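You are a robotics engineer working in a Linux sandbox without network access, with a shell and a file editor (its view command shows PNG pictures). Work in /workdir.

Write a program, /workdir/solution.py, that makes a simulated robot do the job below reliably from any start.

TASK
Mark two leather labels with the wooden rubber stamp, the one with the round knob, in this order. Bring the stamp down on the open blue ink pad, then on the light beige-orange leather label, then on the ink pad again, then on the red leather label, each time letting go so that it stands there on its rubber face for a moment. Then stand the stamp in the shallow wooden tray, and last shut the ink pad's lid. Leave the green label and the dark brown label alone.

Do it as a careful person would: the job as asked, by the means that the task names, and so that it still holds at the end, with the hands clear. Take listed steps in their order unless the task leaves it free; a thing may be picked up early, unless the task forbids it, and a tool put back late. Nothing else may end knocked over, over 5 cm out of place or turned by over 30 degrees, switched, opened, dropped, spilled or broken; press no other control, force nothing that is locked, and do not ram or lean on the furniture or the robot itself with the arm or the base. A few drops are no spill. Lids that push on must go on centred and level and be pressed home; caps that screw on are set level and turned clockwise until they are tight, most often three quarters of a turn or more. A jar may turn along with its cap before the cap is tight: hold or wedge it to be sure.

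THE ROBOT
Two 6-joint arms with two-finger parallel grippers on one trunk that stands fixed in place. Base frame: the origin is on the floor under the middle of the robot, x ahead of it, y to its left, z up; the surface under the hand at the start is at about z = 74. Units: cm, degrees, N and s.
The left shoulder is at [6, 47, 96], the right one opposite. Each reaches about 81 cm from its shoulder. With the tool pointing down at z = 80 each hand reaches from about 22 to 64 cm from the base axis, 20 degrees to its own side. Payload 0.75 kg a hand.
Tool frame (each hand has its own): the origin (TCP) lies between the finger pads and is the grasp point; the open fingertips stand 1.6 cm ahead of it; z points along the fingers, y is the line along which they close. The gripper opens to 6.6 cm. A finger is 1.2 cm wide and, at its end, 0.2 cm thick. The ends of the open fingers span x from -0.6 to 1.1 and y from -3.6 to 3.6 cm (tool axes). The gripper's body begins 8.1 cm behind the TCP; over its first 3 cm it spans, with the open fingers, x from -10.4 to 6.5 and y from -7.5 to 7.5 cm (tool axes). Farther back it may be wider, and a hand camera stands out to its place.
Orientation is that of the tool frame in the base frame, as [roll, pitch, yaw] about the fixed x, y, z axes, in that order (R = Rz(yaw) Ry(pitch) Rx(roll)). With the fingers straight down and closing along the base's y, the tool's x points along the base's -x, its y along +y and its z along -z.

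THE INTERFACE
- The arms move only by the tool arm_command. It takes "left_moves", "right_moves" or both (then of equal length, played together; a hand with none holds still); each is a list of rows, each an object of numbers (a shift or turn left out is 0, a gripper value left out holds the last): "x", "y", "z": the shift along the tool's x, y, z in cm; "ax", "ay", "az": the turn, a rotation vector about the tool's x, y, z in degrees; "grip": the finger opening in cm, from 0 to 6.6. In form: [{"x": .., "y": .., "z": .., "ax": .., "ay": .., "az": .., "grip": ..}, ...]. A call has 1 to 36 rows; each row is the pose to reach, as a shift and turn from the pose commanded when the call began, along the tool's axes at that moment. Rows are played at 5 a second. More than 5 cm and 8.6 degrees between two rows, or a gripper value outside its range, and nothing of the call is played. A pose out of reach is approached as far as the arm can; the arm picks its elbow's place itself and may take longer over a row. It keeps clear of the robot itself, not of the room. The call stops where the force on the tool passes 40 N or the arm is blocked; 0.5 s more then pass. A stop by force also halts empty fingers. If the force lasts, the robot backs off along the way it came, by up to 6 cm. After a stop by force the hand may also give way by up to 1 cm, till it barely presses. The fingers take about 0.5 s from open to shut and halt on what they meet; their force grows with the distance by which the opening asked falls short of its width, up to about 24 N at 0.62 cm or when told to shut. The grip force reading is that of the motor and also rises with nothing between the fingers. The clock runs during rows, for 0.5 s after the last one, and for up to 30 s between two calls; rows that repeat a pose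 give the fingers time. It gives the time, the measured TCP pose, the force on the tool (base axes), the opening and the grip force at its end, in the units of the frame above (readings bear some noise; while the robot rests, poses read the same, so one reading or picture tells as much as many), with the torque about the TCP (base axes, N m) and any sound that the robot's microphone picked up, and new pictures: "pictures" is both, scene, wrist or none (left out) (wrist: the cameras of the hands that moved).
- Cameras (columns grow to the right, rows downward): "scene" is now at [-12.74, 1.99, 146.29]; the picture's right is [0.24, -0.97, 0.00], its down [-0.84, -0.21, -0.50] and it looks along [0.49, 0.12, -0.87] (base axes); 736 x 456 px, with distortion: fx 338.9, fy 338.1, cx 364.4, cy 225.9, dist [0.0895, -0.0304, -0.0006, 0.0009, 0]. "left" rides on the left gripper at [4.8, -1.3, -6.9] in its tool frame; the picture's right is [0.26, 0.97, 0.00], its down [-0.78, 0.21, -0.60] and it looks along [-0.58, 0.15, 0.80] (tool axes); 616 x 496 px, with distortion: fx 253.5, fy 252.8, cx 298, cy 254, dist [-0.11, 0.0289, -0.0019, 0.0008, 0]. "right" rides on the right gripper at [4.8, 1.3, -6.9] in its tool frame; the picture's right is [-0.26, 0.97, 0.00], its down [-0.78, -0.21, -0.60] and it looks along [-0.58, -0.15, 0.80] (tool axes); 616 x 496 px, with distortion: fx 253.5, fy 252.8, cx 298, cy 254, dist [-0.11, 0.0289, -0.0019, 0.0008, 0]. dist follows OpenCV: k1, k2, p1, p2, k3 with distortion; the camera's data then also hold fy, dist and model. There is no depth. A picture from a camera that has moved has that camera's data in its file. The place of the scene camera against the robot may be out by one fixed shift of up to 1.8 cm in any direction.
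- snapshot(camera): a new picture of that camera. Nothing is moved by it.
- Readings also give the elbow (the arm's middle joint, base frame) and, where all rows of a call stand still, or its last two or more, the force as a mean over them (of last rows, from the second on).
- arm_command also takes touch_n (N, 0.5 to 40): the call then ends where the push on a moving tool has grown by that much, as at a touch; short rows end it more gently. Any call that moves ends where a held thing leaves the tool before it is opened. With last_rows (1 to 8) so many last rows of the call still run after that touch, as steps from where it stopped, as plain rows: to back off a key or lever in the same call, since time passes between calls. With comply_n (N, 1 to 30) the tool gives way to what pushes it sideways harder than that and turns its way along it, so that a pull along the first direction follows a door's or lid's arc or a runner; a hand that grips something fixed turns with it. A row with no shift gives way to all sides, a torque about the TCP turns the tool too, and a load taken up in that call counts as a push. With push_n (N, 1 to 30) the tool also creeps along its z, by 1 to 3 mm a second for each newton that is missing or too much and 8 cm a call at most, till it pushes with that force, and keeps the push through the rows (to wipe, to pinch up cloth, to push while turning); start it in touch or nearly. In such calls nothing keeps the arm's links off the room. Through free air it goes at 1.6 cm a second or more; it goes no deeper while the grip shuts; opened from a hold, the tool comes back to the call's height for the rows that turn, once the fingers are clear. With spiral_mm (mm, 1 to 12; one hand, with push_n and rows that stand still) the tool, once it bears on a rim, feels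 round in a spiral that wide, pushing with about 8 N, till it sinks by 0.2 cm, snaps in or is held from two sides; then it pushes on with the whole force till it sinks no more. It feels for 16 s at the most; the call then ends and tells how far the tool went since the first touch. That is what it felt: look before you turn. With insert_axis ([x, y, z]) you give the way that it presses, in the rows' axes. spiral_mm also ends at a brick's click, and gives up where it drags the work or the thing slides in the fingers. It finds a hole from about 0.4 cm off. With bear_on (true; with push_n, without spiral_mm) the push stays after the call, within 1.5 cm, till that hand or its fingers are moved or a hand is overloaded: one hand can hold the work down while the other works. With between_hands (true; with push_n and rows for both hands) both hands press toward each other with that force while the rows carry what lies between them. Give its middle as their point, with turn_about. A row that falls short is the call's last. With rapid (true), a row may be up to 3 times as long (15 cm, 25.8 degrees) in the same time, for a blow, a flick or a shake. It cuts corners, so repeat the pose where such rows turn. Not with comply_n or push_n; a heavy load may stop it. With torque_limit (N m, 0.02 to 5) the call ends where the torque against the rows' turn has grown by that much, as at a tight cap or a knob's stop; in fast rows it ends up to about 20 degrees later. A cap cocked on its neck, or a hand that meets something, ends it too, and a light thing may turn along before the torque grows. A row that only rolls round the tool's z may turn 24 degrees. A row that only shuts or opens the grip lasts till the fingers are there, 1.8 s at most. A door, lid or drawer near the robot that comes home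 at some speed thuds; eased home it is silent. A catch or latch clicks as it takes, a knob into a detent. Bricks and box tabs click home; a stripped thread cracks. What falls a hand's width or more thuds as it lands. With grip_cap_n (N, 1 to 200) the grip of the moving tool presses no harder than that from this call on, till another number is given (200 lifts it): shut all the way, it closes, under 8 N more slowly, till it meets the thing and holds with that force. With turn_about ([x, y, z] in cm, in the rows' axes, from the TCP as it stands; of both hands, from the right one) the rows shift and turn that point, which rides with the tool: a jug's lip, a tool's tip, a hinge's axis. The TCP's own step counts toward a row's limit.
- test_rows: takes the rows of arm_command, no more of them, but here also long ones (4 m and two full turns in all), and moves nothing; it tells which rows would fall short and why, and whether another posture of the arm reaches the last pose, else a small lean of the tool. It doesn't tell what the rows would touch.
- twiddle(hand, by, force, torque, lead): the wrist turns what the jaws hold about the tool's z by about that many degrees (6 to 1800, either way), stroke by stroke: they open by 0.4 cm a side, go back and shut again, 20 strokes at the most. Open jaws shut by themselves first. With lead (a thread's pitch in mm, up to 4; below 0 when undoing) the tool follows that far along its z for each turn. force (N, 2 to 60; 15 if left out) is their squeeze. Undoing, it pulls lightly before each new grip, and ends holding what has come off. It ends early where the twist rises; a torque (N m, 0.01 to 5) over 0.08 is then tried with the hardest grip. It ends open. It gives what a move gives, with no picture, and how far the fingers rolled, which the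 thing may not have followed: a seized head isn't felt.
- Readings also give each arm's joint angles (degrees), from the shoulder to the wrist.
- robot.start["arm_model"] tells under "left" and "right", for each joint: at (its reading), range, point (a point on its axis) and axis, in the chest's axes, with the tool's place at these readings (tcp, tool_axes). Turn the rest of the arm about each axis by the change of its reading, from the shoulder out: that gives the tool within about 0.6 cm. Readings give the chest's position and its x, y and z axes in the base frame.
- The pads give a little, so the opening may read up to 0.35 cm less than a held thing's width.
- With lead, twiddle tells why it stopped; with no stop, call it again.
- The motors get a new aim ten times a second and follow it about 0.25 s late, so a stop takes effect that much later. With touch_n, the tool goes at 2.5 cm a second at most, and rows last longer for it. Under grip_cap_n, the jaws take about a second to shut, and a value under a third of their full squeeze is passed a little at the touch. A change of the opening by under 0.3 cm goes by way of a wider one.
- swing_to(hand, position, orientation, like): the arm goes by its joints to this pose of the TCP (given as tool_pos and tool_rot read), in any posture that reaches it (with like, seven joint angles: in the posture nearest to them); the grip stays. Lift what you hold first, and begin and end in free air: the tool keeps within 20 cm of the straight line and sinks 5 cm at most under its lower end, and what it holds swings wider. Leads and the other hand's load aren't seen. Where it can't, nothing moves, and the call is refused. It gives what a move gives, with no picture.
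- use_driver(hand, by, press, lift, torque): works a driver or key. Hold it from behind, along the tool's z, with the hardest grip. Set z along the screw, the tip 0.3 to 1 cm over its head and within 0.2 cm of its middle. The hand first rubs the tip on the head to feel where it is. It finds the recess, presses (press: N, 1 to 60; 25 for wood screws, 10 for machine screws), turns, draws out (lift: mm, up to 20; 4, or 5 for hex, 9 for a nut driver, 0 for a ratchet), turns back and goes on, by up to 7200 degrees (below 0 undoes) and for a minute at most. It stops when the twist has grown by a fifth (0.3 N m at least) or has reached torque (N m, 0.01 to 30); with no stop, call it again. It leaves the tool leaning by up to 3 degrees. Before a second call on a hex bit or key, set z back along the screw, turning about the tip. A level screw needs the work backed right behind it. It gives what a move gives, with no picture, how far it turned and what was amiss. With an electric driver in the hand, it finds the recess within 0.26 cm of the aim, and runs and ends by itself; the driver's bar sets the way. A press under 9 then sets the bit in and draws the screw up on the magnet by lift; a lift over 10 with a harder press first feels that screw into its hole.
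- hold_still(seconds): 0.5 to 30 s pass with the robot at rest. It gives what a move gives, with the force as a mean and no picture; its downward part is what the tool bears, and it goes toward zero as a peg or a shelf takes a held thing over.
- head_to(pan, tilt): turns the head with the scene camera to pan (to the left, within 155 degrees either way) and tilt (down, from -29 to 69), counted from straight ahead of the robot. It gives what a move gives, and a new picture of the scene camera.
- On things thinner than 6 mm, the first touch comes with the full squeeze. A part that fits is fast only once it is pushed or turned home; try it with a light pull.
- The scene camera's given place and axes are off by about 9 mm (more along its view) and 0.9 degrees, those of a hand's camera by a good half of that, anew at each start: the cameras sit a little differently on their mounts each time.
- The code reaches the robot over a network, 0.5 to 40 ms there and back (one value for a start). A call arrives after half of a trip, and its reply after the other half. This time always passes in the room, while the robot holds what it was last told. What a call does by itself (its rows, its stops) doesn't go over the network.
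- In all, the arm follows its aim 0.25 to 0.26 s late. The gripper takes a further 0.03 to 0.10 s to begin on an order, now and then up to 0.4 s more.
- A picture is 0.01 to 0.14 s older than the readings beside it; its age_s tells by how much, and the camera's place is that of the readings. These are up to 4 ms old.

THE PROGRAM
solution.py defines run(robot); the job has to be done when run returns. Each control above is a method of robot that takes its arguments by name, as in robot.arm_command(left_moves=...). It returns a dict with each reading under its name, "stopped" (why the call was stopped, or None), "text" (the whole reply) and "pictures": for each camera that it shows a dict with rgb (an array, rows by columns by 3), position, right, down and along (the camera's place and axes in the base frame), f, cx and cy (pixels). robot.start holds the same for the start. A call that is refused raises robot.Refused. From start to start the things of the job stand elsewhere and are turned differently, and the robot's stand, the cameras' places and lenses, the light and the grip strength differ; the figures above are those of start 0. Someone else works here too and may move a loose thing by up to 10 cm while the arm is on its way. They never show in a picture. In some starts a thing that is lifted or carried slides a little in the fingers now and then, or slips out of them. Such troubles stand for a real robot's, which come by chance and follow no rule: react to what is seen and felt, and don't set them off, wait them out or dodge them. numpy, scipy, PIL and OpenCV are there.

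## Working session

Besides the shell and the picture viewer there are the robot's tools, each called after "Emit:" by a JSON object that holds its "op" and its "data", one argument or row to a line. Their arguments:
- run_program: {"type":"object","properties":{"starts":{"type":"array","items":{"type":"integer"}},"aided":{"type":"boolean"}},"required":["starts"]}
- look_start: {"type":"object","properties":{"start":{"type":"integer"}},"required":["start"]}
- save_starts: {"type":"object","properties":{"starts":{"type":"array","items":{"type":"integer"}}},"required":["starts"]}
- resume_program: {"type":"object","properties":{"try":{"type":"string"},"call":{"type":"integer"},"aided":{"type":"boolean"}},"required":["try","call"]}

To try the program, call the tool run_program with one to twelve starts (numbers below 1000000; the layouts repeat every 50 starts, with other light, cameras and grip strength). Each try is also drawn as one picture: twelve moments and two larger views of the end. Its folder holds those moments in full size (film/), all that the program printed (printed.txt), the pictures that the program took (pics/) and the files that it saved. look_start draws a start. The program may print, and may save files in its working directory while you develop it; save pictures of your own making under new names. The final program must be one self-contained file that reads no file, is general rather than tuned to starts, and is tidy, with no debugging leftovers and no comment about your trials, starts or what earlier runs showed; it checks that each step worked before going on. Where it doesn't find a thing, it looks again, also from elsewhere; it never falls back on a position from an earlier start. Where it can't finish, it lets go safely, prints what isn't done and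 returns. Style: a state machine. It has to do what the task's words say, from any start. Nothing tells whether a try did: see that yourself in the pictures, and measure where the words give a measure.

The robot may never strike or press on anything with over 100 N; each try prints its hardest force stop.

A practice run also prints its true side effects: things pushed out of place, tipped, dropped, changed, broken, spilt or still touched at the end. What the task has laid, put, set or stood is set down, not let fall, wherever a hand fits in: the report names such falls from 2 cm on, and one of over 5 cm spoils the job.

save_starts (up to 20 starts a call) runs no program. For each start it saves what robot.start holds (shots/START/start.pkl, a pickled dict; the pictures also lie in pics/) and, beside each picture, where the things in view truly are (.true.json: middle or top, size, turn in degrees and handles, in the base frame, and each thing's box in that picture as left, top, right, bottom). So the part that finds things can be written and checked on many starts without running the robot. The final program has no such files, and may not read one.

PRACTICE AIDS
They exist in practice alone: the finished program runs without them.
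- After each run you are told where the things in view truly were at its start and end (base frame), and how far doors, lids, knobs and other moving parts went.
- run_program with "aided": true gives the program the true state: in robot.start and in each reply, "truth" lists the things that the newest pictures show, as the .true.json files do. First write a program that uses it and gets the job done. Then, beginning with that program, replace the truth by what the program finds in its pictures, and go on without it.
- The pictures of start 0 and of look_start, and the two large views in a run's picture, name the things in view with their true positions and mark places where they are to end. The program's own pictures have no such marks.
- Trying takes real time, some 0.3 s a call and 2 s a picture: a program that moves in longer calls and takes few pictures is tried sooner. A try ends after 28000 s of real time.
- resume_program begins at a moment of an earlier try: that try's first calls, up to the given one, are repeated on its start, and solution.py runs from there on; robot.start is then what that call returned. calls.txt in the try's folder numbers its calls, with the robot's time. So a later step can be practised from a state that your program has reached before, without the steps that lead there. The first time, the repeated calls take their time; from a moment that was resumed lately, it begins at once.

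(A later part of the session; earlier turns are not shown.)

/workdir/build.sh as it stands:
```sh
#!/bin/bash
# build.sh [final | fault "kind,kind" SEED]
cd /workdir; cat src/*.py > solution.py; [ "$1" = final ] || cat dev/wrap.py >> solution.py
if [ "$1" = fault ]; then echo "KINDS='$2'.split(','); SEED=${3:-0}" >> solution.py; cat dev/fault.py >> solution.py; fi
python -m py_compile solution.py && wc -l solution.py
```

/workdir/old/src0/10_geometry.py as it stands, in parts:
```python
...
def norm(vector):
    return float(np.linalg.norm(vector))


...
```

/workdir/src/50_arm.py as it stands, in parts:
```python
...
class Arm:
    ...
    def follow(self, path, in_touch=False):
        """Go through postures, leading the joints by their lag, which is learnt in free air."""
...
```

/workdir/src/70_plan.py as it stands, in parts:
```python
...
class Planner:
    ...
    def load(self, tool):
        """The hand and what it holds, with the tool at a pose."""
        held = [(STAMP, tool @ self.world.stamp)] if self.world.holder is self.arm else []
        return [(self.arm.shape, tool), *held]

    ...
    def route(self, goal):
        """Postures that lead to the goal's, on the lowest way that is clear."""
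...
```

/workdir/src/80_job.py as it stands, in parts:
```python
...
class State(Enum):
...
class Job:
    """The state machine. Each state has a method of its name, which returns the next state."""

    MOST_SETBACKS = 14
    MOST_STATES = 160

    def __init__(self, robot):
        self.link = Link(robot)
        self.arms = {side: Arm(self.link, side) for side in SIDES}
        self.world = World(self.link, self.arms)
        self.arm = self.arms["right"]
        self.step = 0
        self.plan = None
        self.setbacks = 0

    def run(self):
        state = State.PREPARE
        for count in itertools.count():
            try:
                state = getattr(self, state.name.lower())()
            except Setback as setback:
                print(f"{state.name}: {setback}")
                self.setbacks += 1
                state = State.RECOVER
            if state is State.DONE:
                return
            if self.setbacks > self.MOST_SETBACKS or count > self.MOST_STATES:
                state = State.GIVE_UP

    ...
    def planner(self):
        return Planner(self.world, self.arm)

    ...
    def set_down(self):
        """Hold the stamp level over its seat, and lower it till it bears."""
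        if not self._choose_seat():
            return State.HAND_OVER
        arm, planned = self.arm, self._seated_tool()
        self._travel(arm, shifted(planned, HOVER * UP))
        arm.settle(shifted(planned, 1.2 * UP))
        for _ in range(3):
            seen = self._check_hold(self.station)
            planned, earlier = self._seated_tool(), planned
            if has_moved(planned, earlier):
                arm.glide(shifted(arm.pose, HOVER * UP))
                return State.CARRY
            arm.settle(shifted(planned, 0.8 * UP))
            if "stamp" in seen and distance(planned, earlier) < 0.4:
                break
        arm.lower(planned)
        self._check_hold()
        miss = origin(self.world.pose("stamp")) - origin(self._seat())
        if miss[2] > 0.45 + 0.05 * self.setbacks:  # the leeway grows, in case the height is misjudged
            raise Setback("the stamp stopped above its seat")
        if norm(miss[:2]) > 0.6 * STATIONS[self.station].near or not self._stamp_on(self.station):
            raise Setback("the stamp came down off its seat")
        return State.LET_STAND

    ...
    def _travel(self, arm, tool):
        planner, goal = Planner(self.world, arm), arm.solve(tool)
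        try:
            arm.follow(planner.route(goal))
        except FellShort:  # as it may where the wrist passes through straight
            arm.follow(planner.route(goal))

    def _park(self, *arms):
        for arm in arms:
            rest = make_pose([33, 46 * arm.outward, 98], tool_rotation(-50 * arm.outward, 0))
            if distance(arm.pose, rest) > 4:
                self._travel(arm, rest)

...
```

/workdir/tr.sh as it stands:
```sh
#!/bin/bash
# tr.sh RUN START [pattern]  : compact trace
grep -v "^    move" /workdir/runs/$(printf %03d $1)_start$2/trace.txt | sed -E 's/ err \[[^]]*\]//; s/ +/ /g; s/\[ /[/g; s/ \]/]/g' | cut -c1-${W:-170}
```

```bash
cd /workdir && cat > dev/t_moved.py <<'EOF'
import pickle,sys,glob,numpy as np
for d in sorted(glob.glob('/workdir/runs/'+sys.argv[1])):
    try: G=pickle.load(open(d+'/log.pkl','rb'))
    except Exception: continue
    last={}
    for i,(c,k,r) in enumerate(G['calls']):
        for t in r.get('truth') or []:
            if t['name'] in('leather label','ink pad','label tray') and 'centre' in t:
                p=np.array(t['centre'][:2]); L=last.setdefault(t['name'],[])
                dd=[np.linalg.norm(p-q) for q in L]
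                if not L or min(dd)>0.7:
                    if L and i>12: print(d[-12:],'call',i+1,c,t['name'],p,'from',L[int(np.argmin(dd))])
                    L.append(p)
EOF
python dev/t_moved.py '017*'; W=200 ./tr.sh 17 125 | grep -B3 -A22 FAULT | tail -26;  W=200 ./tr.sh 17 116 | grep -A32 FAULT | tail -32
```

```text
017_start110 call 17 snapshot leather label [18.8  8. ] from [25.  -1.3]
017_start110 call 20 arm_command leather label [24.2 -0.2] from [25.  -1.3]
017_start125 call 108 arm_command leather label [ 38.2 -19.4] from [ 38.1 -15.4]
 look 27 c101 right pa6/99 st10/94 knob [0.07 -0.05 -0.1] lean 0.2 z 75.32 | true [39.4, 5.9, 79.2] tilt 0 d [0.24 0.33 0.02]
 look 28 c105 right pa6/92 st7/91 knob [0.07 0.02 -0.15] lean 0.3 z 77.88 | true [39.3, 5.8, 81.8] tilt 1 d [0.17 0.28 -0.02]
CARRY step 3 c105 t127.8 right q [60. 64. 39. -8. 60. 24.] w 2.73
 FAULT drop from 7.3 at [39.61 -9.88]
 SETBACK the held thing left the tool
RECOVER step 3 c109 t134.9 right q [63. 49. 66. -32. 68. -0.] w 0.01
 look 29 c114 right pa4/97 re7/0 br10/87 be10/100 pa4/97 st10/0 S:st3/88 re7/0 S:re0/0 | true [40.3, -18.3, 75.6] tilt 89 d [-3.27 13.65 10.57]
SURVEY step 3 c114 t140.7 right q [66. 44. 61. -31. 77. -2.] w 5.01
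 look 30 c115 right pa4/97 re7/0 br10/86 be10/99 pa4/97 S:st3/89 re7/0
 look 31 c116 scene pa10/99 tr10/99 re10/82 gr10/100 br10/100 be10/100 S:st10/85 | true [40.3, -18.3, 75.6] tilt 89 d [0.4 0.14 0.06]
APPROACH step 3 c116 t140.7 right q [66. 44. 62. -31. 77. -2.] w 5.01
 on pad False [0.04 -20.85 1.66] yaw 20 lean 90.0 | TRUE [2.1 1.1] foot 73.9 yaw -24.0 tilt 89
 look 32 c119 right re7/95 st10/96 knob [-0.73 -0.5 7.27] lean 91.2 z 75.44 | true [40.3, -18.3, 75.6] tilt 89 d [0.27 0.11 -0.29]
GRASP step 2 c119 t155.1 right q [28. 40. 86. 20. 55. 76.] w 5.01
 look 33 c123 right re5/97 st7/81 re5/98 knob [-0.04 -0.17 0.28] lean 90.3 z 75.60 | true [40.3, -18.3, 75.6] tilt 89 d [0.29 0.11 -0.03]
 look 34 c127 right re4/100 st8/84 re4/100 knob [0.03 -0.12 0.24] lean 89.6 z 78.79 | true [40.1, -18.3, 78.8] tilt 89 d [0.22 0.21 0.03]
CARRY step 2 c127 t162.4 right q [29. 43. 89. 24. 48. 74.] w 2.79
 look 35 c130 right pa4/92 pa4/92 st8/89 knob [-0.06 0.08 0.28] lean 4.0 z 79.16 | true [29.4, -2.7, 83.1] tilt 5 d [0. 0.48 -0.05]
SET_DOWN step 2 c130 t172.0 right q [52. 42. 114. -34. -51. 3.] w 2.73
 look 36 c135 right S:pa4/44 st8/85 knob [-0.08 0.08 0.22] lean 0.3 z 76.48 | true [39.2, 6.0, 80.5] tilt 2 d [0.01 0.37 -0.02]
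 look 37 c142 right st8/87 knob [-0.08 0.02 0.2] lean 1.6 z 75.24 | true [39.4, 6.3, 79.2] tilt 1 d [0.06 0.32 -0.07]
 on pad True [0.13 0.03 1.24] yaw -10 lean 1.6 | TRUE [0.2 0.2] foot 75.3 yaw -12.0 tilt 1
LET_STAND step 2 c142 t181.8 right q [52. 60. 82. -31. -39. 3.] w 2.72
 look 38 c147 right S:pa6/58 st8/94 knob [1.68 0.55 5.45] lean 0.4 z 75.24 | true [39.4, 6.3, 79.2] tilt 0 d [-0.08 0.15 -0.06]
 look 39 c148 scene pa9/99 tr10/96 re8/98 gr10/100 br10/100 be10/100 | true [39.4, 6.3, 79.2] tilt 0 d [-0.08 0.15 -0.06]
 on pad True [0.11 0.05 1.24] yaw -12 lean 0.4 | TRUE [0.2 0.2] foot 75.3 yaw -12.0 tilt 0
 SETBACK the held thing left the tool
RECOVER step 3 c127 t151.7 right q [39. 55. 127. -7. -86. 16.] w 0.02
 look 36 c135 right re10/100 ro4/78 st10/0 S:st7/95 ro4/78 knob [8.56 0.96 21.21] lean 89.6 z 75.48 | true [41.5, -10.7, 75.6] tilt 89 d [1.56 0.48 -0.08]
SURVEY step 3 c135 t160.5 right q [34. 47. 148. -11. -99. 14.] w 5.05
APPROACH step 3 c135 t160.5 right q [34. 47. 148. -11. -99. 14.] w 5.05
 on pad False [0.91 30.72 1.48] yaw -27 lean 89.6
 !! 136 right hand out of reach, approached as far as the arm can: row 15 (row 15: the arm can't take that pose from this posture; short by 0.4 cm and 1.0 degrees)
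 !! 137 right hand out of reach, approached as far as the arm can: row 1 (row 1: the arm can't take that pose from this posture; short by 2.1 cm and 3.0 degrees)
 SETBACK the right arm fell short
RECOVER step 2 c137 t166.2 left q [-2. -5. 110. -1. 74. 48.] w 4.95
 look 37 c139 left pa3/51 tr7/91 gr4/0 br10/98 be4/62 ro10/83 pa3/51 S:st0/0 gr4/0 be4/62 | true [41.5, -10.7, 75.6] tilt 89 d [1.56 0.48 -0.08]
SURVEY step 2 c139 t167.7 left q [-2. -5. 110. -1. 74. 48.] w 4.95
 look 38 c140 left pa3/51 tr7/92 gr5/0 br10/100 be4/62 ro10/82 pa3/51 S:st9/44 gr5/0 be4/62
 look 39 c141 scene pa9/99 tr10/85 re10/100 gr10/100 br10/96 be10/97 ro10/58 S:st10/71 ro10/58
 look 40 c143 left pa5/57 tr8/96 gr10/99 br10/100 be8/99 ro10/80 pa5/57 S:st9/50
 look 41 c146 scene pa9/99 tr10/85 re10/100 gr10/100 br10/97 be10/97 ro10/58 S:st10/72 ro10/58
 look 42 c148 left pa7/96 tr10/87 gr10/100 br10/98 be10/100 ro5/67 S:st9/65 ro5/67
 look 43 c151 right re10/100 gr10/100 S:st8/36
 look 44 c154 left pa8/99 br10/96 be10/100 ro10/82 S:st10/46
 look 45 c157 right re10/98 S:st10/98 knob [-2.52 14.29 22.5] lean 89.3 z 75.15 | true [41.5, -10.7, 75.6] tilt 89 d [1.19 0.45 -0.37]
APPROACH step 2 c158 t224.4 left q [-2. -4. 110. -0. 73. 48.] w 4.95
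 look 46 c161 left st8/90 knob [0.15 -0.1 6.27] lean 89.4 z 75.42 | true [41.5, -10.7, 75.6] tilt 89 d [1.13 0.21 -0.12]
GRASP step 2 c161 t230.7 left q [-49. 60. 60. -40. 31. 61.] w 4.95
 look 47 c165 left st6/89 knob [0.14 -0.29 0.28] lean 88.8 z 75.45 | true [41.5, -10.7, 75.6] tilt 89 d [1.09 0.34 -0.02]
 look 48 c167 left st6/90 knob [0.02 -0.17 0.43] lean 88.6 z 75.40 | true [41.5, -10.7, 75.6] tilt 89 d [1.09 0.3 -0.05]
 look 49 c171 left st6/94 knob [-0.02 -0. 0.46] lean 89.0 z 76.77 | true [40.9, -10.2, 76.9] tilt 89 d [1.11 0.29 -0.02]
CARRY step 2 c171 t238.3 left q [-51. 68. 50. -35. 32. 53.] w 3.08
 look 50 c175 left pa6/96 tr3/71 gr4/80 be6/96 pa6/96 tr4/68 st5/100 gr3/86 be6/95 knob [-0.13 0.07 0.33] lean 0.1 z 79.78 | true [40.8, 16.0, 83.6] tilt 0 d [0.91 0.49 0.08]
SET_DOWN step 2 c175 t251.4 left q [-19. 47. 85. -63. 70. -90.] w 3.02
 look 51 c178 left pa7/92 gr4/98 be3/87 st5/98 gr4/98 be3/87 knob [-0.12 0.06 0.37] lean 0.3 z 76.53 | true [37.8, 16.2, 80.4] tilt 1 d [0.9 0.35 0.03]
 look 52 c185 left pa7/96 gr5/98 be4/98 st5/96 gr5/98 be4/98 knob [-0.08 0.03 0.3] lean 0.9 z 75.29 | true [38.0, 16.0, 79.2] tilt 0 d [0.97 0.37 -0.01]
 on pad True [-0.12 0.12 1.29] yaw -6 lean 0.9 | TRUE [0.2 -0.2] foot 75.3 yaw -5.0 tilt 0
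```

```bash
cd /workdir && grep -c "out of reach" runs/01[1-7]*/trace.txt | grep -v ":0"; echo; python - <<'EOF'
import glob,pickle,numpy as np
for d in sorted(glob.glob('/workdir/runs/01[1-7]*')):
    try: G=pickle.load(open(d+'/log.pkl','rb'))
    except Exception: continue
    out=[]
    for s in ('left','right'):
        prev=None
        for i,(c,k,r) in enumerate(G['calls']):
            q=r.get(s+'_joint angles')
            if q is None: continue
            if prev is not None and (q[5]*prev[5]<0 or (s+' hand out of reach' in r['text'] and 'posture' in r['text'])): out.append(f"{s[0]}{i+1} {np.round(prev[4:]).astype(int)}->{np.round(q[4:]).astype(int)}{'!!' if 'out of reach' in r['text'] else ''}")
            prev=q
    if out: print(d[-12:],*out,sep='\n    ')
EOF
```

```text
runs/011_start16/trace.txt:2
runs/016_start104/trace.txt:5
runs/016_start113/trace.txt:1
runs/016_start127/trace.txt:3
runs/017_start116/trace.txt:3

/011_start16
    r102 [  2  77 -54]->[-17   1 -15]!!
    r113 [  0  78 -52]->[-42 -29  15]
    r149 [ -2 -32  -1]->[-31  94  99]
    r199 [ -2  77 -52]->[-43 -28  16]
    r255 [-46 -24  22]->[ -3  78 -50]
/011_start17
    r116 [-5 63 58]->[ 22 -18 -12]
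    r125 [ 17 -13  -9]->[ 67  31 -82]
s/011_start2
    r121 [-4 46 25]->[ 64 -34 -37]
    r147 [-54 -28  29]->[  0  72 -51]
s/011_start6
    l137 [  4  73 -48]->[-80 -45  24]
    l164 [-77 -40  34]->[-56  29  88]
    l167 [-31 101 148]->[-62  -7  61]
    l182 [-68 -58  11]->[  4  72 -47]
/012_start19
    l131 [-12  39   9]->[-28  -9  14]
    l149 [-34  -6  20]->[ 24  59 -68]
/012_start21
    l139 [  72   53 -154]->[-15  -3 -35]
    l155 [-83 -51  23]->[  3  53 -33]
/012_start26
    r129 [ 12  47 -55]->[-14 -31   9]
    r139 [-12 -29   8]->[ 16  15 -18]
/012_start28
    l150 [ 65  38 -84]->[-46 -35  18]
    l168 [-40 -41  10]->[-3 68 41]
/012_start34
    l141 [  1  74 -52]->[-88 -42  29]
    l154 [-68 -44  12]->[  3  20 -64]
    l157 [  75   52 -158]->[-34  -8 -26]
    l172 [-81 -50   1]->[-13  57  78]
/012_start35
    l151 [ 45  43 -78]->[-74 -30  25]
    l171 [-81 -45  15]->[-11  64  69]
    r122 [-44  39  85]->[-28 -26  14]
    r149 [-55 -30  26]->[ -2  73 -49]
/012_start58
    l149 [  70   45 -142]->[-40  -6  -2]
    l165 [-83 -40  37]->[ -6  68 -81]
/012_start62
    l143 [-19   1 -28]->[-51 -44   3]
    l159 [-48 -45   1]->[ -6  64 -10]
/012_start65
    r126 [-22  38  53]->[  1 -27  -1]
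    r135 [  0 -24   0]->[-64  24  78]
/012_start68
    l144 [  1  73 -50]->[-88 -41  31]
    l160 [-71 -44  17]->[-62  16  78]
    l165 [-65   3  66]->[-79 -43  23]
    l179 [-81 -46  19]->[ -5  70 -85]
013_start124
    r120 [ 24  40 -84]->[ 13 -20 -11]
    r131 [  9 -22  -8]->[ 20  14 -31]
013_start125
    l139 [ 12  24 -21]->[ 59 -12 -50]
    l158 [ 18 -24 -10]->[  3  59 -38]
013_start130
    l129 [-3  1  1]->[ 1 -9 -3]
    l146 [-31  -6  22]->[ -2  78 -56]
014_start100
    l147 [  1  75 -50]->[-89 -41  33]
    l175 [-52 -47   8]->[  2  68 -37]
014_start101
    r143 [  1  56 -47]->[ 18 -18 -12]
    r155 [ 14 -18  -9]->[-2 12  0]
014_start108
    l182 [  68   45 -139]->[-41 -10  -5]
    l200 [-82 -41  30]->[ -4  71 -85]
016_start113
    l152 [ 10  26 -16]->[ 52 -10 -43]
    l173 [ 22 -18 -15]->[  5  61 -42]
016_start118
    l167 [  1  71 -50]->[-86 -42  27]
    l180 [-73 -45  17]->[-62  14  80]
    l184 [-31  94 148]->[-70 -19  52]
    l202 [-82 -55   9]->[-17  52 -68]
017_start115
    r159 [ 2 29 -8]->[-14 -28   8]
    r171 [-14 -26   9]->[-59  20  71]
017_start116
    r108 [ -2  75 -52]->[-17 -19   7]
    r136 [-15 -95  13]->[-24  -2  -5]!!
    r137 [-24  -2  -5]->[-26  -1  -4]!!
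    r145 [-27   0  -3]->[ -3  77 -50]
    r206 [ -3  76 -49]->[-22   1   4]!!
    r207 [-22   1   4]->[-18 -19  10]
    r267 [-16 -20   7]->[ -4  76 -48]
017_start125
    l205 [-22   6  -4]->[-34 -33  12]
    l223 [-67 -51   6]->[  3  60 -39]
    r129 [-7  7 37]->[-36 -50   0]
    r149 [-35 -42  -1]->[-10  58  19]
    r175 [ 24  51 -91]->[-33 -15  20]
    r202 [-35  -9  28]->[ -1  74 -51]
```

```bash
cd /workdir && cat > e1.py <<'EOF'
from dev.ed import *
cut('80','''        try:
            arm.follow(planner.route(goal))''','''    def _park(''','''        for _ in range(2):
            with suppress(FellShort):  # as it may where the wrist passes through straight
                arm.follow(planner.route(goal))
                return
        arm.follow(planner.route(goal))

''')
sub('80','''    MOST_SETBACKS = 14
''','''    MOST_SETBACKS = 14
    MOST_REPEATS = 4
''')
sub('80','''        self.setbacks = 0
''','''        self.setbacks = []
''')
sub('80','''                self.setbacks += 1
                state = State.RECOVER
''','''                repeats = self.setbacks.count((self.step, str(setback)))
                self.setbacks.append((self.step, str(setback)))
                state = State.RECOVER if repeats < self.MOST_REPEATS else State.GIVE_UP
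''')
sub('80','if self.setbacks > self.MOST','if len(self.setbacks) > self.MOST')
sub('80','0.45 + 0.05 * self.setbacks:','0.45 + 0.1 * min(len(self.setbacks), 4):')
EOF
python e1.py; ./build.sh fault movestamp,movestation,movestation,movelid,aside 1
```

```text
1735 solution.py
```

Emit:
{"op": "run_program", "data": {
  "starts": [154,160,166,175,157,164,182,183],
  "aided": true
}}

```text
start 154: the program ran to its end; ended at 206 s after 164 calls; force stops 0; side effects: none; picture: runs/018_start154/film.png
truly, at the start (base frame, cm): rubber stamp middle [29.9, -17.0, 77.9], turned -20.0 degrees; ink pad middle [32.4, 0.5, 74.6], turned -77.0 degrees; leather label middle [43.0, 19.0, 74.2], turned -90.0 degrees; leather label middle [44.9, -14.8, 74.2], turned 75.0 degrees; label tray top [32.7, 19.0, 74.5], turned -42.0 degrees; ink pad lid middle [38.0, 1.7, 78.7], turned to 115.0 degrees (shut 0.0, open 115.0); label tray middle [32.7, 19.0, 74.7], turned -42.0 degrees; leather label middle [26.0, 3.0, 74.2], turned -90.0 degrees; granny square middle [60.0, -23.0, 74.3], its own corners [[52.1, -20.0, 74.3], [57.0, -30.9, 74.3], [67.9, -26.1, 74.3], [63.0, -15.1, 74.3]], 100% lying open; care card middle [51.5, -5.0, 74.0], turned -103.0 degrees; row counter clear key middle [50.6, 20.3, 76.0], slid to -0.0 (shut 0.0, open 0.2); bead bowl middle [58.0, -39.0, 76.6], turned -90.0 degrees; row counter plus key middle [50.6, 23.3, 76.0], slid to -0.0 (shut 0.0, open 0.2); row counter middle [52.5, 22.0, 74.9], turned -90.0 degrees; mobile phone middle [54.5, 9.5, 74.4], turned -73.0 degrees; leather label middle [42.0, 33.0, 74.2], turned -90.0 degrees
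truly, at the end (base frame, cm): rubber stamp middle [32.8, 19.2, 78.4], turned -81.0 degrees; ink pad middle [32.4, 0.5, 74.6], turned -77.0 degrees; leather label middle [43.0, 19.0, 74.2], turned -90.0 degrees; leather label middle [44.9, -14.8, 74.2], turned 74.0 degrees; label tray top [32.7, 19.0, 74.5], turned -42.0 degrees; ink pad lid middle [32.2, 0.4, 75.5], turned to -0.0 degrees (shut 0.0, open 115.0); leather label middle [42.0, 33.0, 74.2], turned -90.0 degrees; stitch chart middle [38.5, 63.2, 74.0], its own corners [[30.5, 70.5, 74.0], [30.6, 55.9, 74.0], [46.4, 56.0, 74.0], [46.3, 70.6, 74.0]], 100% lying open; pale yarn ball middle [59.0, 42.8, 78.0], turned -90.0 degrees; bead bowl middle [58.0, -39.0, 76.6], turned -90.0 degrees; yarn scale tare button middle [53.8, -61.4, 75.9], slid to -0.0 (shut 0.0, open 0.2); mottled yarn ball middle [61.4, 51.6, 78.3], turned -90.0 degrees; crochet hook middle [39.5, 72.7, 75.4], turned -8.0 degrees; label tray middle [32.7, 19.0, 74.7], turned -42.0 degrees; row counter plus key middle [50.6, 23.3, 76.0], slid to -0.0 (shut 0.0, open 0.2); yarn ball middle [39.5, 77.0, 78.8], turned -90.0 degrees
truly, parts that move: ink pad lid turns from 0 (shut) to 115 (open) degrees: 115 at the start, -0 to 115 on the way, -0 at the end; row counter clear key slides from 0 (shut) to 2 (open) mm: -0 at the start, -0 to -0 on the way, -0 at the end; row counter plus key slides from 0 (shut) to 2 (open) mm: -0 at the start, -0 to -0 on the way, -0 at the end; yarn scale tare button slides from 0 (shut) to 2 (open) mm: -0 at the start, -0 to -0 on the way, -0 at the end
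FAULT plan movestation 4
The stamp stood on the pad.
The stamp stood on the beige label.
The stamp stood on the pad.
The stamp stood on the red label.
FAULT belief of tray shifted [-5.3 -1.5  0. ] 18
The stamp stood in the tray.
The ink pad's lid is shut.
The job is done.
looks 48 calls 164 real 363

start 160: the program ran to its end; ended at 210 s after 191 calls; force stops 0; side effects: none; picture: runs/018_start160/film.png
truly, at the start (base frame, cm): rubber stamp middle [30.6, -10.5, 77.9], turned 154.0 degrees; ink pad middle [31.8, 9.3, 74.6], turned 118.0 degrees; leather label middle [35.8, 26.6, 74.2], turned 14.0 degrees; leather label middle [25.0, -1.3, 74.2], turned 32.0 degrees; label tray top [27.1, 34.4, 74.5], turned -88.0 degrees; ink pad lid middle [26.8, 6.6, 78.7], turned to 115.0 degrees (shut 0.0, open 115.0); care card middle [44.3, 0.0, 74.0], turned -103.0 degrees; row counter plus key middle [43.4, 28.3, 76.0], slid to -0.0 (shut 0.0, open 0.2); leather label middle [34.8, 38.0, 74.2], turned -90.0 degrees; row counter clear key middle [43.4, 25.3, 76.0], slid to -0.0 (shut 0.0, open 0.2); label tray middle [27.1, 34.4, 74.7], turned -88.0 degrees; mobile phone middle [47.3, 14.5, 74.4], turned -73.0 degrees; row counter middle [45.3, 27.0, 74.9], turned -90.0 degrees; granny square middle [55.0, -18.0, 74.3], its own corners [[47.1, -15.0, 74.3], [52.0, -25.9, 74.3], [62.9, -21.0, 74.3], [58.0, -10.1, 74.3]], 100% lying open; crochet hook middle [62.3, 27.0, 82.4], turned 136.0 degrees; crochet hook middle [62.8, 30.5, 82.5], turned 9.0 degrees
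truly, at the end (base frame, cm): rubber stamp middle [27.0, 34.4, 78.4], turned 94.0 degrees; ink pad middle [31.8, 9.3, 74.6], turned 118.0 degrees; leather label middle [35.8, 26.6, 74.2], turned 14.0 degrees; leather label middle [25.0, -1.3, 74.2], turned 32.0 degrees; label tray top [27.1, 34.4, 74.5], turned -88.0 degrees; ink pad lid middle [32.0, 9.4, 75.5], turned to -0.0 degrees (shut 0.0, open 115.0); leather label middle [34.8, 38.0, 74.2], turned -90.0 degrees; label tray middle [27.1, 34.4, 74.7], turned -88.0 degrees; pale yarn ball middle [54.0, 47.8, 78.0], turned -90.0 degrees; row counter plus key middle [43.4, 28.3, 76.0], slid to -0.0 (shut 0.0, open 0.2); yarn scale tare button middle [48.8, -56.4, 75.9], slid to -0.0 (shut 0.0, open 0.2); row counter clear key middle [43.4, 25.3, 76.0], slid to -0.0 (shut 0.0, open 0.2); row counter middle [45.3, 27.0, 74.9], turned -90.0 degrees; mottled yarn ball middle [56.3, 56.6, 78.3], turned -90.0 degrees; bead bowl middle [53.0, -34.0, 76.6], turned -90.0 degrees; stitch chart middle [33.4, 68.2, 74.0], its own corners [[25.5, 75.5, 74.0], [25.6, 60.9, 74.0], [41.4, 61.0, 74.0], [41.3, 75.6, 74.0]], 100% lying open
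truly, parts that move: ink pad lid turns from 0 (shut) to 115 (open) degrees: 115 at the start, -0 to 115 on the way, -0 at the end; row counter plus key slides from 0 (shut) to 2 (open) mm: -0 at the start, -0 to -0 on the way, -0 at the end; row counter clear key slides from 0 (shut) to 2 (open) mm: -0 at the start, -0 to -0 on the way, -0 at the end; yarn scale tare button slides from 0 (shut) to 2 (open) mm: -0 at the start, -0 to -0 on the way, -0 at the end
FAULT plan aside 4
The stamp stood on the pad.
The stamp stood on the beige label.
The stamp stood on the pad.
The stamp stood on the red label.
FAULT aside
The stamp stood in the tray.
The ink pad's lid is shut.
The job is done.
looks 51 calls 191 real 366

start 166: the program ran to its end; ended at 244 s after 209 calls; force stops 0; side effects: none; picture: runs/018_start166/film.png
truly, at the start (base frame, cm): rubber stamp middle [40.9, 3.9, 77.9], turned -56.0 degrees; ink pad middle [37.8, 16.2, 74.6], turned -174.0 degrees; leather label middle [38.0, 23.0, 74.2], turned 136.0 degrees; leather label middle [43.1, -18.4, 74.2], turned -146.0 degrees; label tray top [30.3, 34.8, 74.5], turned 172.0 degrees; ink pad lid middle [38.4, 10.5, 78.7], turned to 115.0 degrees (shut 0.0, open 115.0); row counter plus key middle [49.5, 28.3, 76.0], slid to -0.0 (shut 0.0, open 0.2); leather label middle [24.9, 8.0, 74.2], turned -90.0 degrees; leather label middle [40.9, 38.0, 74.2], turned -90.0 degrees; row counter clear key middle [49.5, 25.3, 76.0], slid to -0.0 (shut 0.0, open 0.2); care card middle [50.4, 0.0, 74.0], turned -103.0 degrees; label tray middle [30.3, 34.8, 74.7], turned 172.0 degrees; row counter middle [51.4, 27.0, 74.9], turned -90.0 degrees; pale yarn ball middle [59.0, 47.8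, 78.0], turned -90.0 degrees; mobile phone middle [53.4, 14.5, 74.4], turned -73.0 degrees; crochet hook middle [68.4, 27.0, 82.4], turned 136.0 degrees
truly, at the end (base frame, cm): rubber stamp middle [30.4, 34.9, 78.4], turned -98.0 degrees; ink pad middle [37.9, 16.2, 74.6], turned -174.0 degrees; leather label middle [38.0, 23.0, 74.2], turned 136.0 degrees; leather label middle [43.4, -18.4, 74.2], turned -146.0 degrees; label tray top [30.3, 34.8, 74.5], turned 172.0 degrees; ink pad lid middle [37.8, 16.4, 75.5], turned to -0.0 degrees (shut 0.0, open 115.0); label tray middle [30.3, 34.8, 74.7], turned 172.0 degrees; leather label middle [40.9, 38.0, 74.2], turned -90.0 degrees; row counter plus key middle [49.5, 28.3, 76.0], slid to -0.0 (shut 0.0, open 0.2); yarn scale tare button middle [53.8, -56.4, 75.9], slid to -0.0 (shut 0.0, open 0.2); pale yarn ball middle [59.0, 47.8, 78.0], turned -90.0 degrees; stitch chart middle [38.5, 68.2, 74.0], its own corners [[30.5, 75.5, 74.0], [30.6, 60.9, 74.0], [46.4, 61.0, 74.0], [46.3, 75.6, 74.0]], 100% lying open; row counter clear key middle [49.5, 25.3, 76.0], slid to -0.0 (shut 0.0, open 0.2); row counter middle [51.4, 27.0, 74.9], turned -90.0 degrees; bead bowl middle [58.0, -34.0, 76.6], turned -90.0 degrees; mottled yarn ball middle [61.4, 56.6, 78.3], turned -90.0 degrees
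truly, parts that move: ink pad lid turns from 0 (shut) to 115 (open) degrees: 115 at the start, -0 to 115 on the way, -0 at the end; row counter plus key slides from 0 (shut) to 2 (open) mm: -0 at the start, -0 to -0 on the way, -0 at the end; row counter clear key slides from 0 (shut) to 2 (open) mm: -0 at the start, -0 to -0 on the way, -0 at the end; yarn scale tare button slides from 0 (shut) to 2 (open) mm: -0 at the start, -0 to -0 on the way, -0 at the end
FAULT plan movestation 0
FAULT belief of pad shifted [ 7.2 -1.4  0. ] -2
The stamp stood on the pad.
The stamp stood on the beige label.
The stamp stood on the pad.
The stamp stood on the red label.
The stamp stood in the tray.
The ink pad's lid is shut.
The job is done.
looks 61 calls 209 real 441

start 175: the program ran to its end; ended at 251 s after 221 calls; force stops 0; side effects: none; picture: runs/018_start175/film.png
truly, at the start (base frame, cm): rubber stamp middle [34.7, -8.2, 77.9], turned 141.0 degrees; ink pad middle [39.2, 6.1, 74.6], turned -1.0 degrees; leather label middle [48.6, 28.5, 74.2], turned 27.0 degrees; leather label middle [38.1, -15.4, 74.2], turned -139.0 degrees; label tray top [35.9, 29.1, 74.5], turned 123.0 degrees; ink pad lid middle [39.3, 11.8, 78.7], turned to 115.0 degrees (shut 0.0, open 115.0); leather label middle [30.4, 8.0, 74.2], turned -90.0 degrees; leather label middle [46.4, 38.0, 74.2], turned -90.0 degrees; label tray middle [35.9, 29.1, 74.7], turned 123.0 degrees; row counter plus key middle [55.0, 28.3, 76.0], slid to -0.0 (shut 0.0, open 0.2); row counter middle [56.9, 27.0, 74.9], turned -90.0 degrees; care card middle [55.9, 0.0, 74.0], turned -103.0 degrees; pale yarn ball middle [64.0, 47.8, 78.0], turned -90.0 degrees; crochet hook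 middle [74.4, 30.5, 82.5], turned 9.0 degrees; crochet hook middle [73.9, 27.0, 82.4], turned 136.0 degrees; mobile phone middle [58.9, 14.5, 74.4], turned -73.0 degrees
truly, at the end (base frame, cm): rubber stamp middle [36.3, 28.9, 78.4], turned -97.0 degrees; ink pad middle [39.2, 6.1, 74.6], turned -1.0 degrees; leather label middle [48.7, 28.6, 74.2], turned 27.0 degrees; leather label middle [38.2, -15.4, 74.2], turned -139.0 degrees; label tray top [35.9, 29.1, 74.5], turned 123.0 degrees; ink pad lid middle [39.2, 5.9, 75.5], turned to -0.0 degrees (shut 0.0, open 115.0); leather label middle [46.4, 38.0, 74.2], turned -90.0 degrees; label tray middle [35.9, 29.1, 74.7], turned 123.0 degrees; stitch chart middle [43.5, 68.2, 74.0], its own corners [[35.5, 75.5, 74.0], [35.6, 60.9, 74.0], [51.4, 61.0, 74.0], [51.3, 75.6, 74.0]], 100% lying open; row counter plus key middle [55.0, 28.3, 76.0], slid to -0.0 (shut 0.0, open 0.2); yarn scale tare button middle [58.8, -56.4, 75.9], slid to -0.0 (shut 0.0, open 0.2); pale yarn ball middle [64.0, 47.8, 78.0], turned -90.0 degrees; row counter middle [56.9, 27.0, 74.9], turned -90.0 degrees; bead bowl middle [63.0, -34.0, 76.6], turned -90.0 degrees; mottled yarn ball middle [66.4, 56.6, 78.3], turned -90.0 degrees; crochet hook middle [44.5, 77.7, 75.4], turned -8.0 degrees
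truly, parts that move: ink pad lid turns from 0 (shut) to 115 (open) degrees: 115 at the start, -0 to 115 on the way, -0 at the end; row counter plus key slides from 0 (shut) to 2 (open) mm: -0 at the start, -0 to -0 on the way, -0 at the end; yarn scale tare button slides from 0 (shut) to 2 (open) mm: -0 at the start, -0 to -0 on the way, -0 at the end; row counter clear key slides from 0 (shut) to 2 (open) mm: -0 at the start, -0 to -0 on the way, -0 at the end
FAULT plan aside 1
The stamp stood on the pad.
FAULT aside
The stamp stood on the pad.
The stamp stood on the beige label.
The stamp stood on the pad.
The stamp stood on the red label.
The stamp stood in the tray.
The ink pad's lid is shut.
The job is done.
looks 57 calls 221 real 430

start 157: the program ran to its end; ended at 184 s after 166 calls; force stops 0; side effects: none; picture: runs/018_start157/film.png
truly, at the start (base frame, cm): rubber stamp middle [44.8, -9.8, 77.9], turned 170.0 degrees; ink pad middle [38.2, 14.9, 74.6], turned -99.0 degrees; leather label middle [43.0, 25.9, 74.2], turned -90.0 degrees; leather label middle [33.9, -5.8, 74.2], turned -157.0 degrees; label tray top [32.9, 28.6, 74.5], turned 8.0 degrees; ink pad lid middle [43.8, 14.1, 78.7], turned to 115.0 degrees (shut 0.0, open 115.0); leather label middle [42.0, 39.9, 74.2], turned -90.0 degrees; pale yarn ball middle [54.0, 42.8, 78.0], turned -90.0 degrees; row counter plus key middle [50.6, 30.2, 76.0], slid to -0.0 (shut 0.0, open 0.2); label tray middle [32.9, 28.6, 74.7], turned 8.0 degrees; leather label middle [26.0, 9.9, 74.2], turned -90.0 degrees; row counter middle [52.5, 28.9, 74.9], turned -90.0 degrees; mottled yarn ball middle [56.3, 51.6, 78.3], turned -90.0 degrees; pale yarn ball middle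 [63.4, 40.0, 78.0], turned -90.0 degrees; care card middle [51.5, 1.9, 74.0], turned -103.0 degrees; crochet hook middle [70.0, 32.4, 82.5], turned 7.0 degrees
truly, at the end (base frame, cm): rubber stamp middle [33.1, 28.6, 78.4], turned -163.0 degrees; ink pad middle [38.2, 14.9, 74.6], turned -98.0 degrees; leather label middle [43.0, 26.0, 74.2], turned -90.0 degrees; leather label middle [33.9, -5.8, 74.2], turned -157.0 degrees; label tray top [32.9, 28.6, 74.5], turned 8.0 degrees; ink pad lid middle [38.0, 14.9, 75.5], turned to -0.0 degrees (shut 0.0, open 115.0); leather label middle [42.0, 39.9, 74.2], turned -90.0 degrees; pale yarn ball middle [54.0, 42.8, 78.0], turned -90.0 degrees; label tray middle [32.9, 28.6, 74.7], turned 8.0 degrees; stitch chart middle [33.4, 63.2, 74.0], its own corners [[25.5, 70.5, 74.0], [25.6, 55.9, 74.0], [41.4, 56.0, 74.0], [41.3, 70.6, 74.0]], 100% lying open; mottled yarn ball middle [56.3, 51.6, 78.3], turned -90.0 degrees; bead bowl middle [53.0, -39.0, 76.6], turned -90.0 degrees; row counter plus key middle [50.6, 30.2, 76.0], slid to -0.0 (shut 0.0, open 0.2); yarn scale tare button middle [48.8, -61.4, 75.9], slid to -0.0 (shut 0.0, open 0.2); row counter clear key middle [50.6, 27.2, 76.0], slid to -0.0 (shut 0.0, open 0.2); row counter middle [52.5, 28.9, 74.9], turned -90.0 degrees
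truly, parts that move: ink pad lid turns from 0 (shut) to 115 (open) degrees: 115 at the start, -0 to 115 on the way, -0 at the end; row counter plus key slides from 0 (shut) to 2 (open) mm: -0 at the start, -0 to -0 on the way, -0 at the end; yarn scale tare button slides from 0 (shut) to 2 (open) mm: -0 at the start, -0 to -0 on the way, -0 at the end; row counter clear key slides from 0 (shut) to 2 (open) mm: -0 at the start, -0 to -0 on the way, -0 at the end
FAULT plan movestation 4
The stamp stood on the pad.
The stamp stood on the beige label.
The stamp stood on the pad.
The stamp stood on the red label.
FAULT belief of tray shifted [-7.6 -5.6  0. ] -14
The stamp stood in the tray.
The ink pad's lid is shut.
The job is done.
looks 48 calls 166 real 329

start 164: the program ran to its end; ended at 263 s after 213 calls; force stops 0; side effects: none; picture: runs/018_start164/film.png
truly, at the start (base frame, cm): rubber stamp middle [43.7, -4.1, 77.9], turned 4.0 degrees; ink pad middle [41.4, 9.4, 74.6], turned -180.0 degrees; leather label middle [46.2, 27.8, 74.2], turned -138.0 degrees; leather label middle [53.9, -4.8, 74.2], turned -168.0 degrees; label tray top [29.7, 32.3, 74.5], turned 139.0 degrees; ink pad lid middle [41.5, 3.7, 78.7], turned to 115.0 degrees (shut 0.0, open 115.0); label tray middle [29.7, 32.3, 74.7], turned 139.0 degrees; leather label middle [31.0, 14.3, 74.2], turned -90.0 degrees; care card middle [56.5, 6.3, 74.0], turned -103.0 degrees; row counter clear key middle [55.6, 31.6, 76.0], slid to -0.0 (shut 0.0, open 0.2); row counter plus key middle [55.6, 34.6, 76.0], slid to -0.0 (shut 0.0, open 0.2); leather label middle [47.0, 44.3, 74.2], turned -90.0 degrees; granny square middle [60.0, -18.0, 74.3], its own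 corners [[52.1, -15.0, 74.3], [57.0, -25.9, 74.3], [67.9, -21.1, 74.3], [63.0, -10.1, 74.3]], 100% lying open; row counter middle [57.5, 33.3, 74.9], turned -90.0 degrees; mobile phone middle [59.5, 20.8, 74.4], turned -73.0 degrees; pale yarn ball middle [59.0, 47.8, 78.0], turned -90.0 degrees
truly, at the end (base frame, cm): rubber stamp middle [29.8, 32.2, 78.4], turned 140.0 degrees; ink pad middle [41.4, 9.4, 74.6], turned -180.0 degrees; leather label middle [46.3, 28.0, 74.2], turned -137.0 degrees; leather label middle [53.9, -4.8, 74.2], turned -168.0 degrees; label tray top [29.8, 32.3, 74.5], turned 139.0 degrees; ink pad lid middle [41.4, 9.6, 75.5], turned to -0.0 degrees (shut 0.0, open 115.0); label tray middle [29.8, 32.3, 74.7], turned 139.0 degrees; leather label middle [47.0, 44.3, 74.2], turned -90.0 degrees; yarn scale tare button middle [53.8, -56.4, 75.9], slid to -0.0 (shut 0.0, open 0.2); pale yarn ball middle [59.0, 47.8, 78.0], turned -90.0 degrees; stitch chart middle [38.5, 68.2, 74.0], its own corners [[30.5, 75.5, 74.0], [30.6, 60.9, 74.0], [46.4, 61.0, 74.0], [46.3, 75.6, 74.0]], 100% lying open; row counter plus key middle [55.6, 34.6, 76.0], slid to -0.0 (shut 0.0, open 0.2); row counter clear key middle [55.6, 31.6, 76.0], slid to -0.0 (shut 0.0, open 0.2); bead bowl middle [58.0, -34.0, 76.6], turned -90.0 degrees; row counter middle [57.5, 33.3, 74.9], turned -90.0 degrees; mottled yarn ball middle [61.4, 56.6, 78.3], turned -90.0 degrees
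truly, parts that move: ink pad lid turns from 0 (shut) to 115 (open) degrees: 115 at the start, -0 to 115 on the way, -0 at the end; row counter clear key slides from 0 (shut) to 2 (open) mm: -0 at the start, -0 to -0 on the way, -0 at the end; row counter plus key slides from 0 (shut) to 2 (open) mm: -0 at the start, -0 to -0 on the way, -0 at the end; yarn scale tare button slides from 0 (shut) to 2 (open) mm: -0 at the start, -0 to -0 on the way, -0 at the end
FAULT plan movestation 1
The stamp stood on the pad.
FAULT belief of beige label shifted [0.1 4.  0. ] 1
The stamp stood on the beige label.
The stamp stood on the pad.
The stamp stood on the red label.
The stamp stood in the tray.
The ink pad's lid is shut.
The job is done.
looks 58 calls 213 real 452

start 182: the program ran to its end; ended at 270 s after 227 calls; force stops 0; side effects: none; picture: runs/018_start182/film.png
truly, at the start (base frame, cm): rubber stamp middle [31.3, -16.6, 77.9], turned -138.0 degrees; ink pad middle [45.7, 3.0, 74.6], turned -166.0 degrees; leather label middle [50.8, 12.1, 74.2], turned -97.0 degrees; leather label middle [44.4, -20.0, 74.2], turned -43.0 degrees; label tray top [40.9, 21.2, 74.5], turned 100.0 degrees; ink pad lid middle [47.1, -2.5, 78.7], turned to 115.0 degrees (shut 0.0, open 115.0); label tray middle [40.9, 21.2, 74.7], turned 100.0 degrees; leather label middle [52.0, 32.1, 74.2], turned -90.0 degrees; leather label middle [36.0, 2.1, 74.2], turned -90.0 degrees; row counter plus key middle [60.6, 22.4, 76.0], slid to -0.0 (shut 0.0, open 0.2); row counter clear key middle [60.6, 19.4, 76.0], slid to -0.0 (shut 0.0, open 0.2); row counter middle [62.5, 21.1, 74.9], turned -90.0 degrees; care card middle [61.5, -5.9, 74.0], turned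 -103.0 degrees; pale yarn ball middle [64.0, 37.8, 78.0], turned -90.0 degrees; mobile phone middle [64.5, 8.6, 74.4], turned -73.0 degrees; granny square middle [65.0, -28.0, 74.3], its own corners [[57.1, -25.0, 74.3], [62.0, -35.9, 74.3], [72.9, -31.1, 74.3], [68.0, -20.1, 74.3]], 100% lying open
truly, at the end (base frame, cm): rubber stamp middle [42.3, 21.2, 78.4], turned 115.0 degrees; ink pad middle [45.7, 3.0, 74.6], turned -166.0 degrees; leather label middle [50.8, 12.1, 74.2], turned -97.0 degrees; leather label middle [44.4, -20.0, 74.2], turned -43.0 degrees; label tray top [40.9, 21.2, 74.5], turned 100.0 degrees; ink pad lid middle [45.7, 3.2, 75.5], turned to -0.0 degrees (shut 0.0, open 115.0); stitch chart middle [43.5, 58.2, 74.0], its own corners [[35.5, 65.5, 74.0], [35.6, 50.9, 74.0], [51.4, 51.0, 74.0], [51.3, 65.6, 74.0]], 100% lying open; leather label middle [52.0, 32.1, 74.2], turned -90.0 degrees; crochet hook middle [44.5, 67.7, 75.4], turned -8.0 degrees; yarn ball middle [44.5, 71.9, 78.8], turned -90.0 degrees; label tray middle [40.9, 21.2, 74.7], turned 100.0 degrees; stoneware plate middle [44.7, 72.1, 75.3], turned -90.0 degrees; bead bowl middle [63.0, -44.0, 76.6], turned -90.0 degrees; pale yarn ball middle [64.0, 37.8, 78.0], turned -90.0 degrees; mottled yarn ball middle [66.4, 46.6, 78.3], turned -90.0 degrees; yarn scale tare button middle [58.8, -66.4, 75.9], slid to -0.0 (shut 0.0, open 0.2)
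truly, parts that move: ink pad lid turns from 0 (shut) to 115 (open) degrees: 115 at the start, -0 to 115 on the way, -0 at the end; row counter plus key slides from 0 (shut) to 2 (open) mm: -0 at the start, -0 to -0 on the way, -0 at the end; row counter clear key slides from 0 (shut) to 2 (open) mm: -0 at the start, -0 to -0 on the way, -0 at the end; yarn scale tare button slides from 0 (shut) to 2 (open) mm: -0 at the start, -0 to -0 on the way, -0 at the end
FAULT plan aside 1
The stamp stood on the pad.
FAULT aside
The stamp stood on the pad.
The stamp stood on the beige label.
The stamp stood on the pad.
The stamp stood on the red label.
The stamp stood in the tray.
The ink pad's lid is shut.
The job is done.
looks 59 calls 227 real 458

start 183: the program ran to its end; ended at 238 s after 189 calls; force stops 0; side effects: none; picture: runs/018_start183/film.png
truly, at the start (base frame, cm): rubber stamp middle [35.3, -8.1, 77.9], turned 46.0 degrees; ink pad middle [38.8, 3.8, 74.6], turned 92.0 degrees; leather label middle [46.5, 34.5, 74.2], turned -109.0 degrees; leather label middle [46.0, -18.0, 74.2], turned -166.0 degrees; label tray top [32.9, 26.3, 74.5], turned 144.0 degrees; ink pad lid middle [33.1, 3.6, 78.7], turned to 115.0 degrees (shut 0.0, open 115.0); label tray middle [32.9, 26.3, 74.7], turned 144.0 degrees; row counter clear key middle [49.1, 25.3, 76.0], slid to -0.0 (shut 0.0, open 0.2); row counter plus key middle [49.1, 28.3, 76.0], slid to -0.0 (shut 0.0, open 0.2); row counter middle [51.0, 27.0, 74.9], turned -90.0 degrees; leather label middle [24.5, 8.0, 74.2], turned -90.0 degrees; mobile phone middle [53.0, 14.5, 74.4], turned -73.0 degrees; leather label middle [40.5, 38.0, 74.2], turned -90.0 degrees; care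 card middle [50.0, 0.0, 74.0], turned -103.0 degrees; crochet hook middle [68.0, 27.0, 82.4], turned 136.0 degrees; crochet hook middle [68.5, 30.5, 82.5], turned 9.0 degrees
truly, at the end (base frame, cm): rubber stamp middle [33.3, 25.9, 78.4], turned 143.0 degrees; ink pad middle [38.8, 3.8, 74.6], turned 92.0 degrees; leather label middle [46.5, 34.5, 74.2], turned -109.0 degrees; leather label middle [46.0, -18.0, 74.2], turned -166.0 degrees; label tray top [33.2, 26.1, 74.5], turned 144.0 degrees; ink pad lid middle [39.0, 3.8, 75.5], turned to -0.0 degrees (shut 0.0, open 115.0); leather label middle [40.5, 38.0, 74.2], turned -90.0 degrees; label tray middle [33.2, 26.1, 74.7], turned 144.0 degrees; row counter plus key middle [49.1, 28.3, 76.0], slid to -0.0 (shut 0.0, open 0.2); yarn scale tare button middle [53.8, -56.4, 75.9], slid to -0.0 (shut 0.0, open 0.2); pale yarn ball middle [59.0, 47.8, 78.0], turned -90.0 degrees; stitch chart middle [38.4, 68.2, 74.0], its own corners [[30.5, 75.5, 74.0], [30.6, 60.9, 74.0], [46.4, 61.0, 74.0], [46.3, 75.6, 74.0]], 100% lying open; row counter middle [51.0, 27.0, 74.9], turned -90.0 degrees; bead bowl middle [58.0, -34.0, 76.6], turned -90.0 degrees; mottled yarn ball middle [61.3, 56.6, 78.3], turned -90.0 degrees; yarn scale middle [63.0, -52.0, 74.9], turned -97.0 degrees
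truly, parts that move: ink pad lid turns from 0 (shut) to 115 (open) degrees: 115 at the start, -0 to 115 on the way, -0 at the end; row counter clear key slides from 0 (shut) to 2 (open) mm: -0 at the start, -0 to -0 on the way, -0 at the end; row counter plus key slides from 0 (shut) to 2 (open) mm: -0 at the start, -0 to -0 on the way, -0 at the end; yarn scale tare button slides from 0 (shut) to 2 (open) mm: -0 at the start, -0 to -0 on the way, -0 at the end
FAULT plan movestation 4
The stamp stood on the pad.
The stamp stood on the beige label.
The stamp stood on the pad.
The stamp stood on the red label.
FAULT belief of tray shifted [-3.6  6.4  0. ] -19
The stamp stood in the tray.
The ink pad's lid is shut.
The job is done.
looks 52 calls 189 real 403
```

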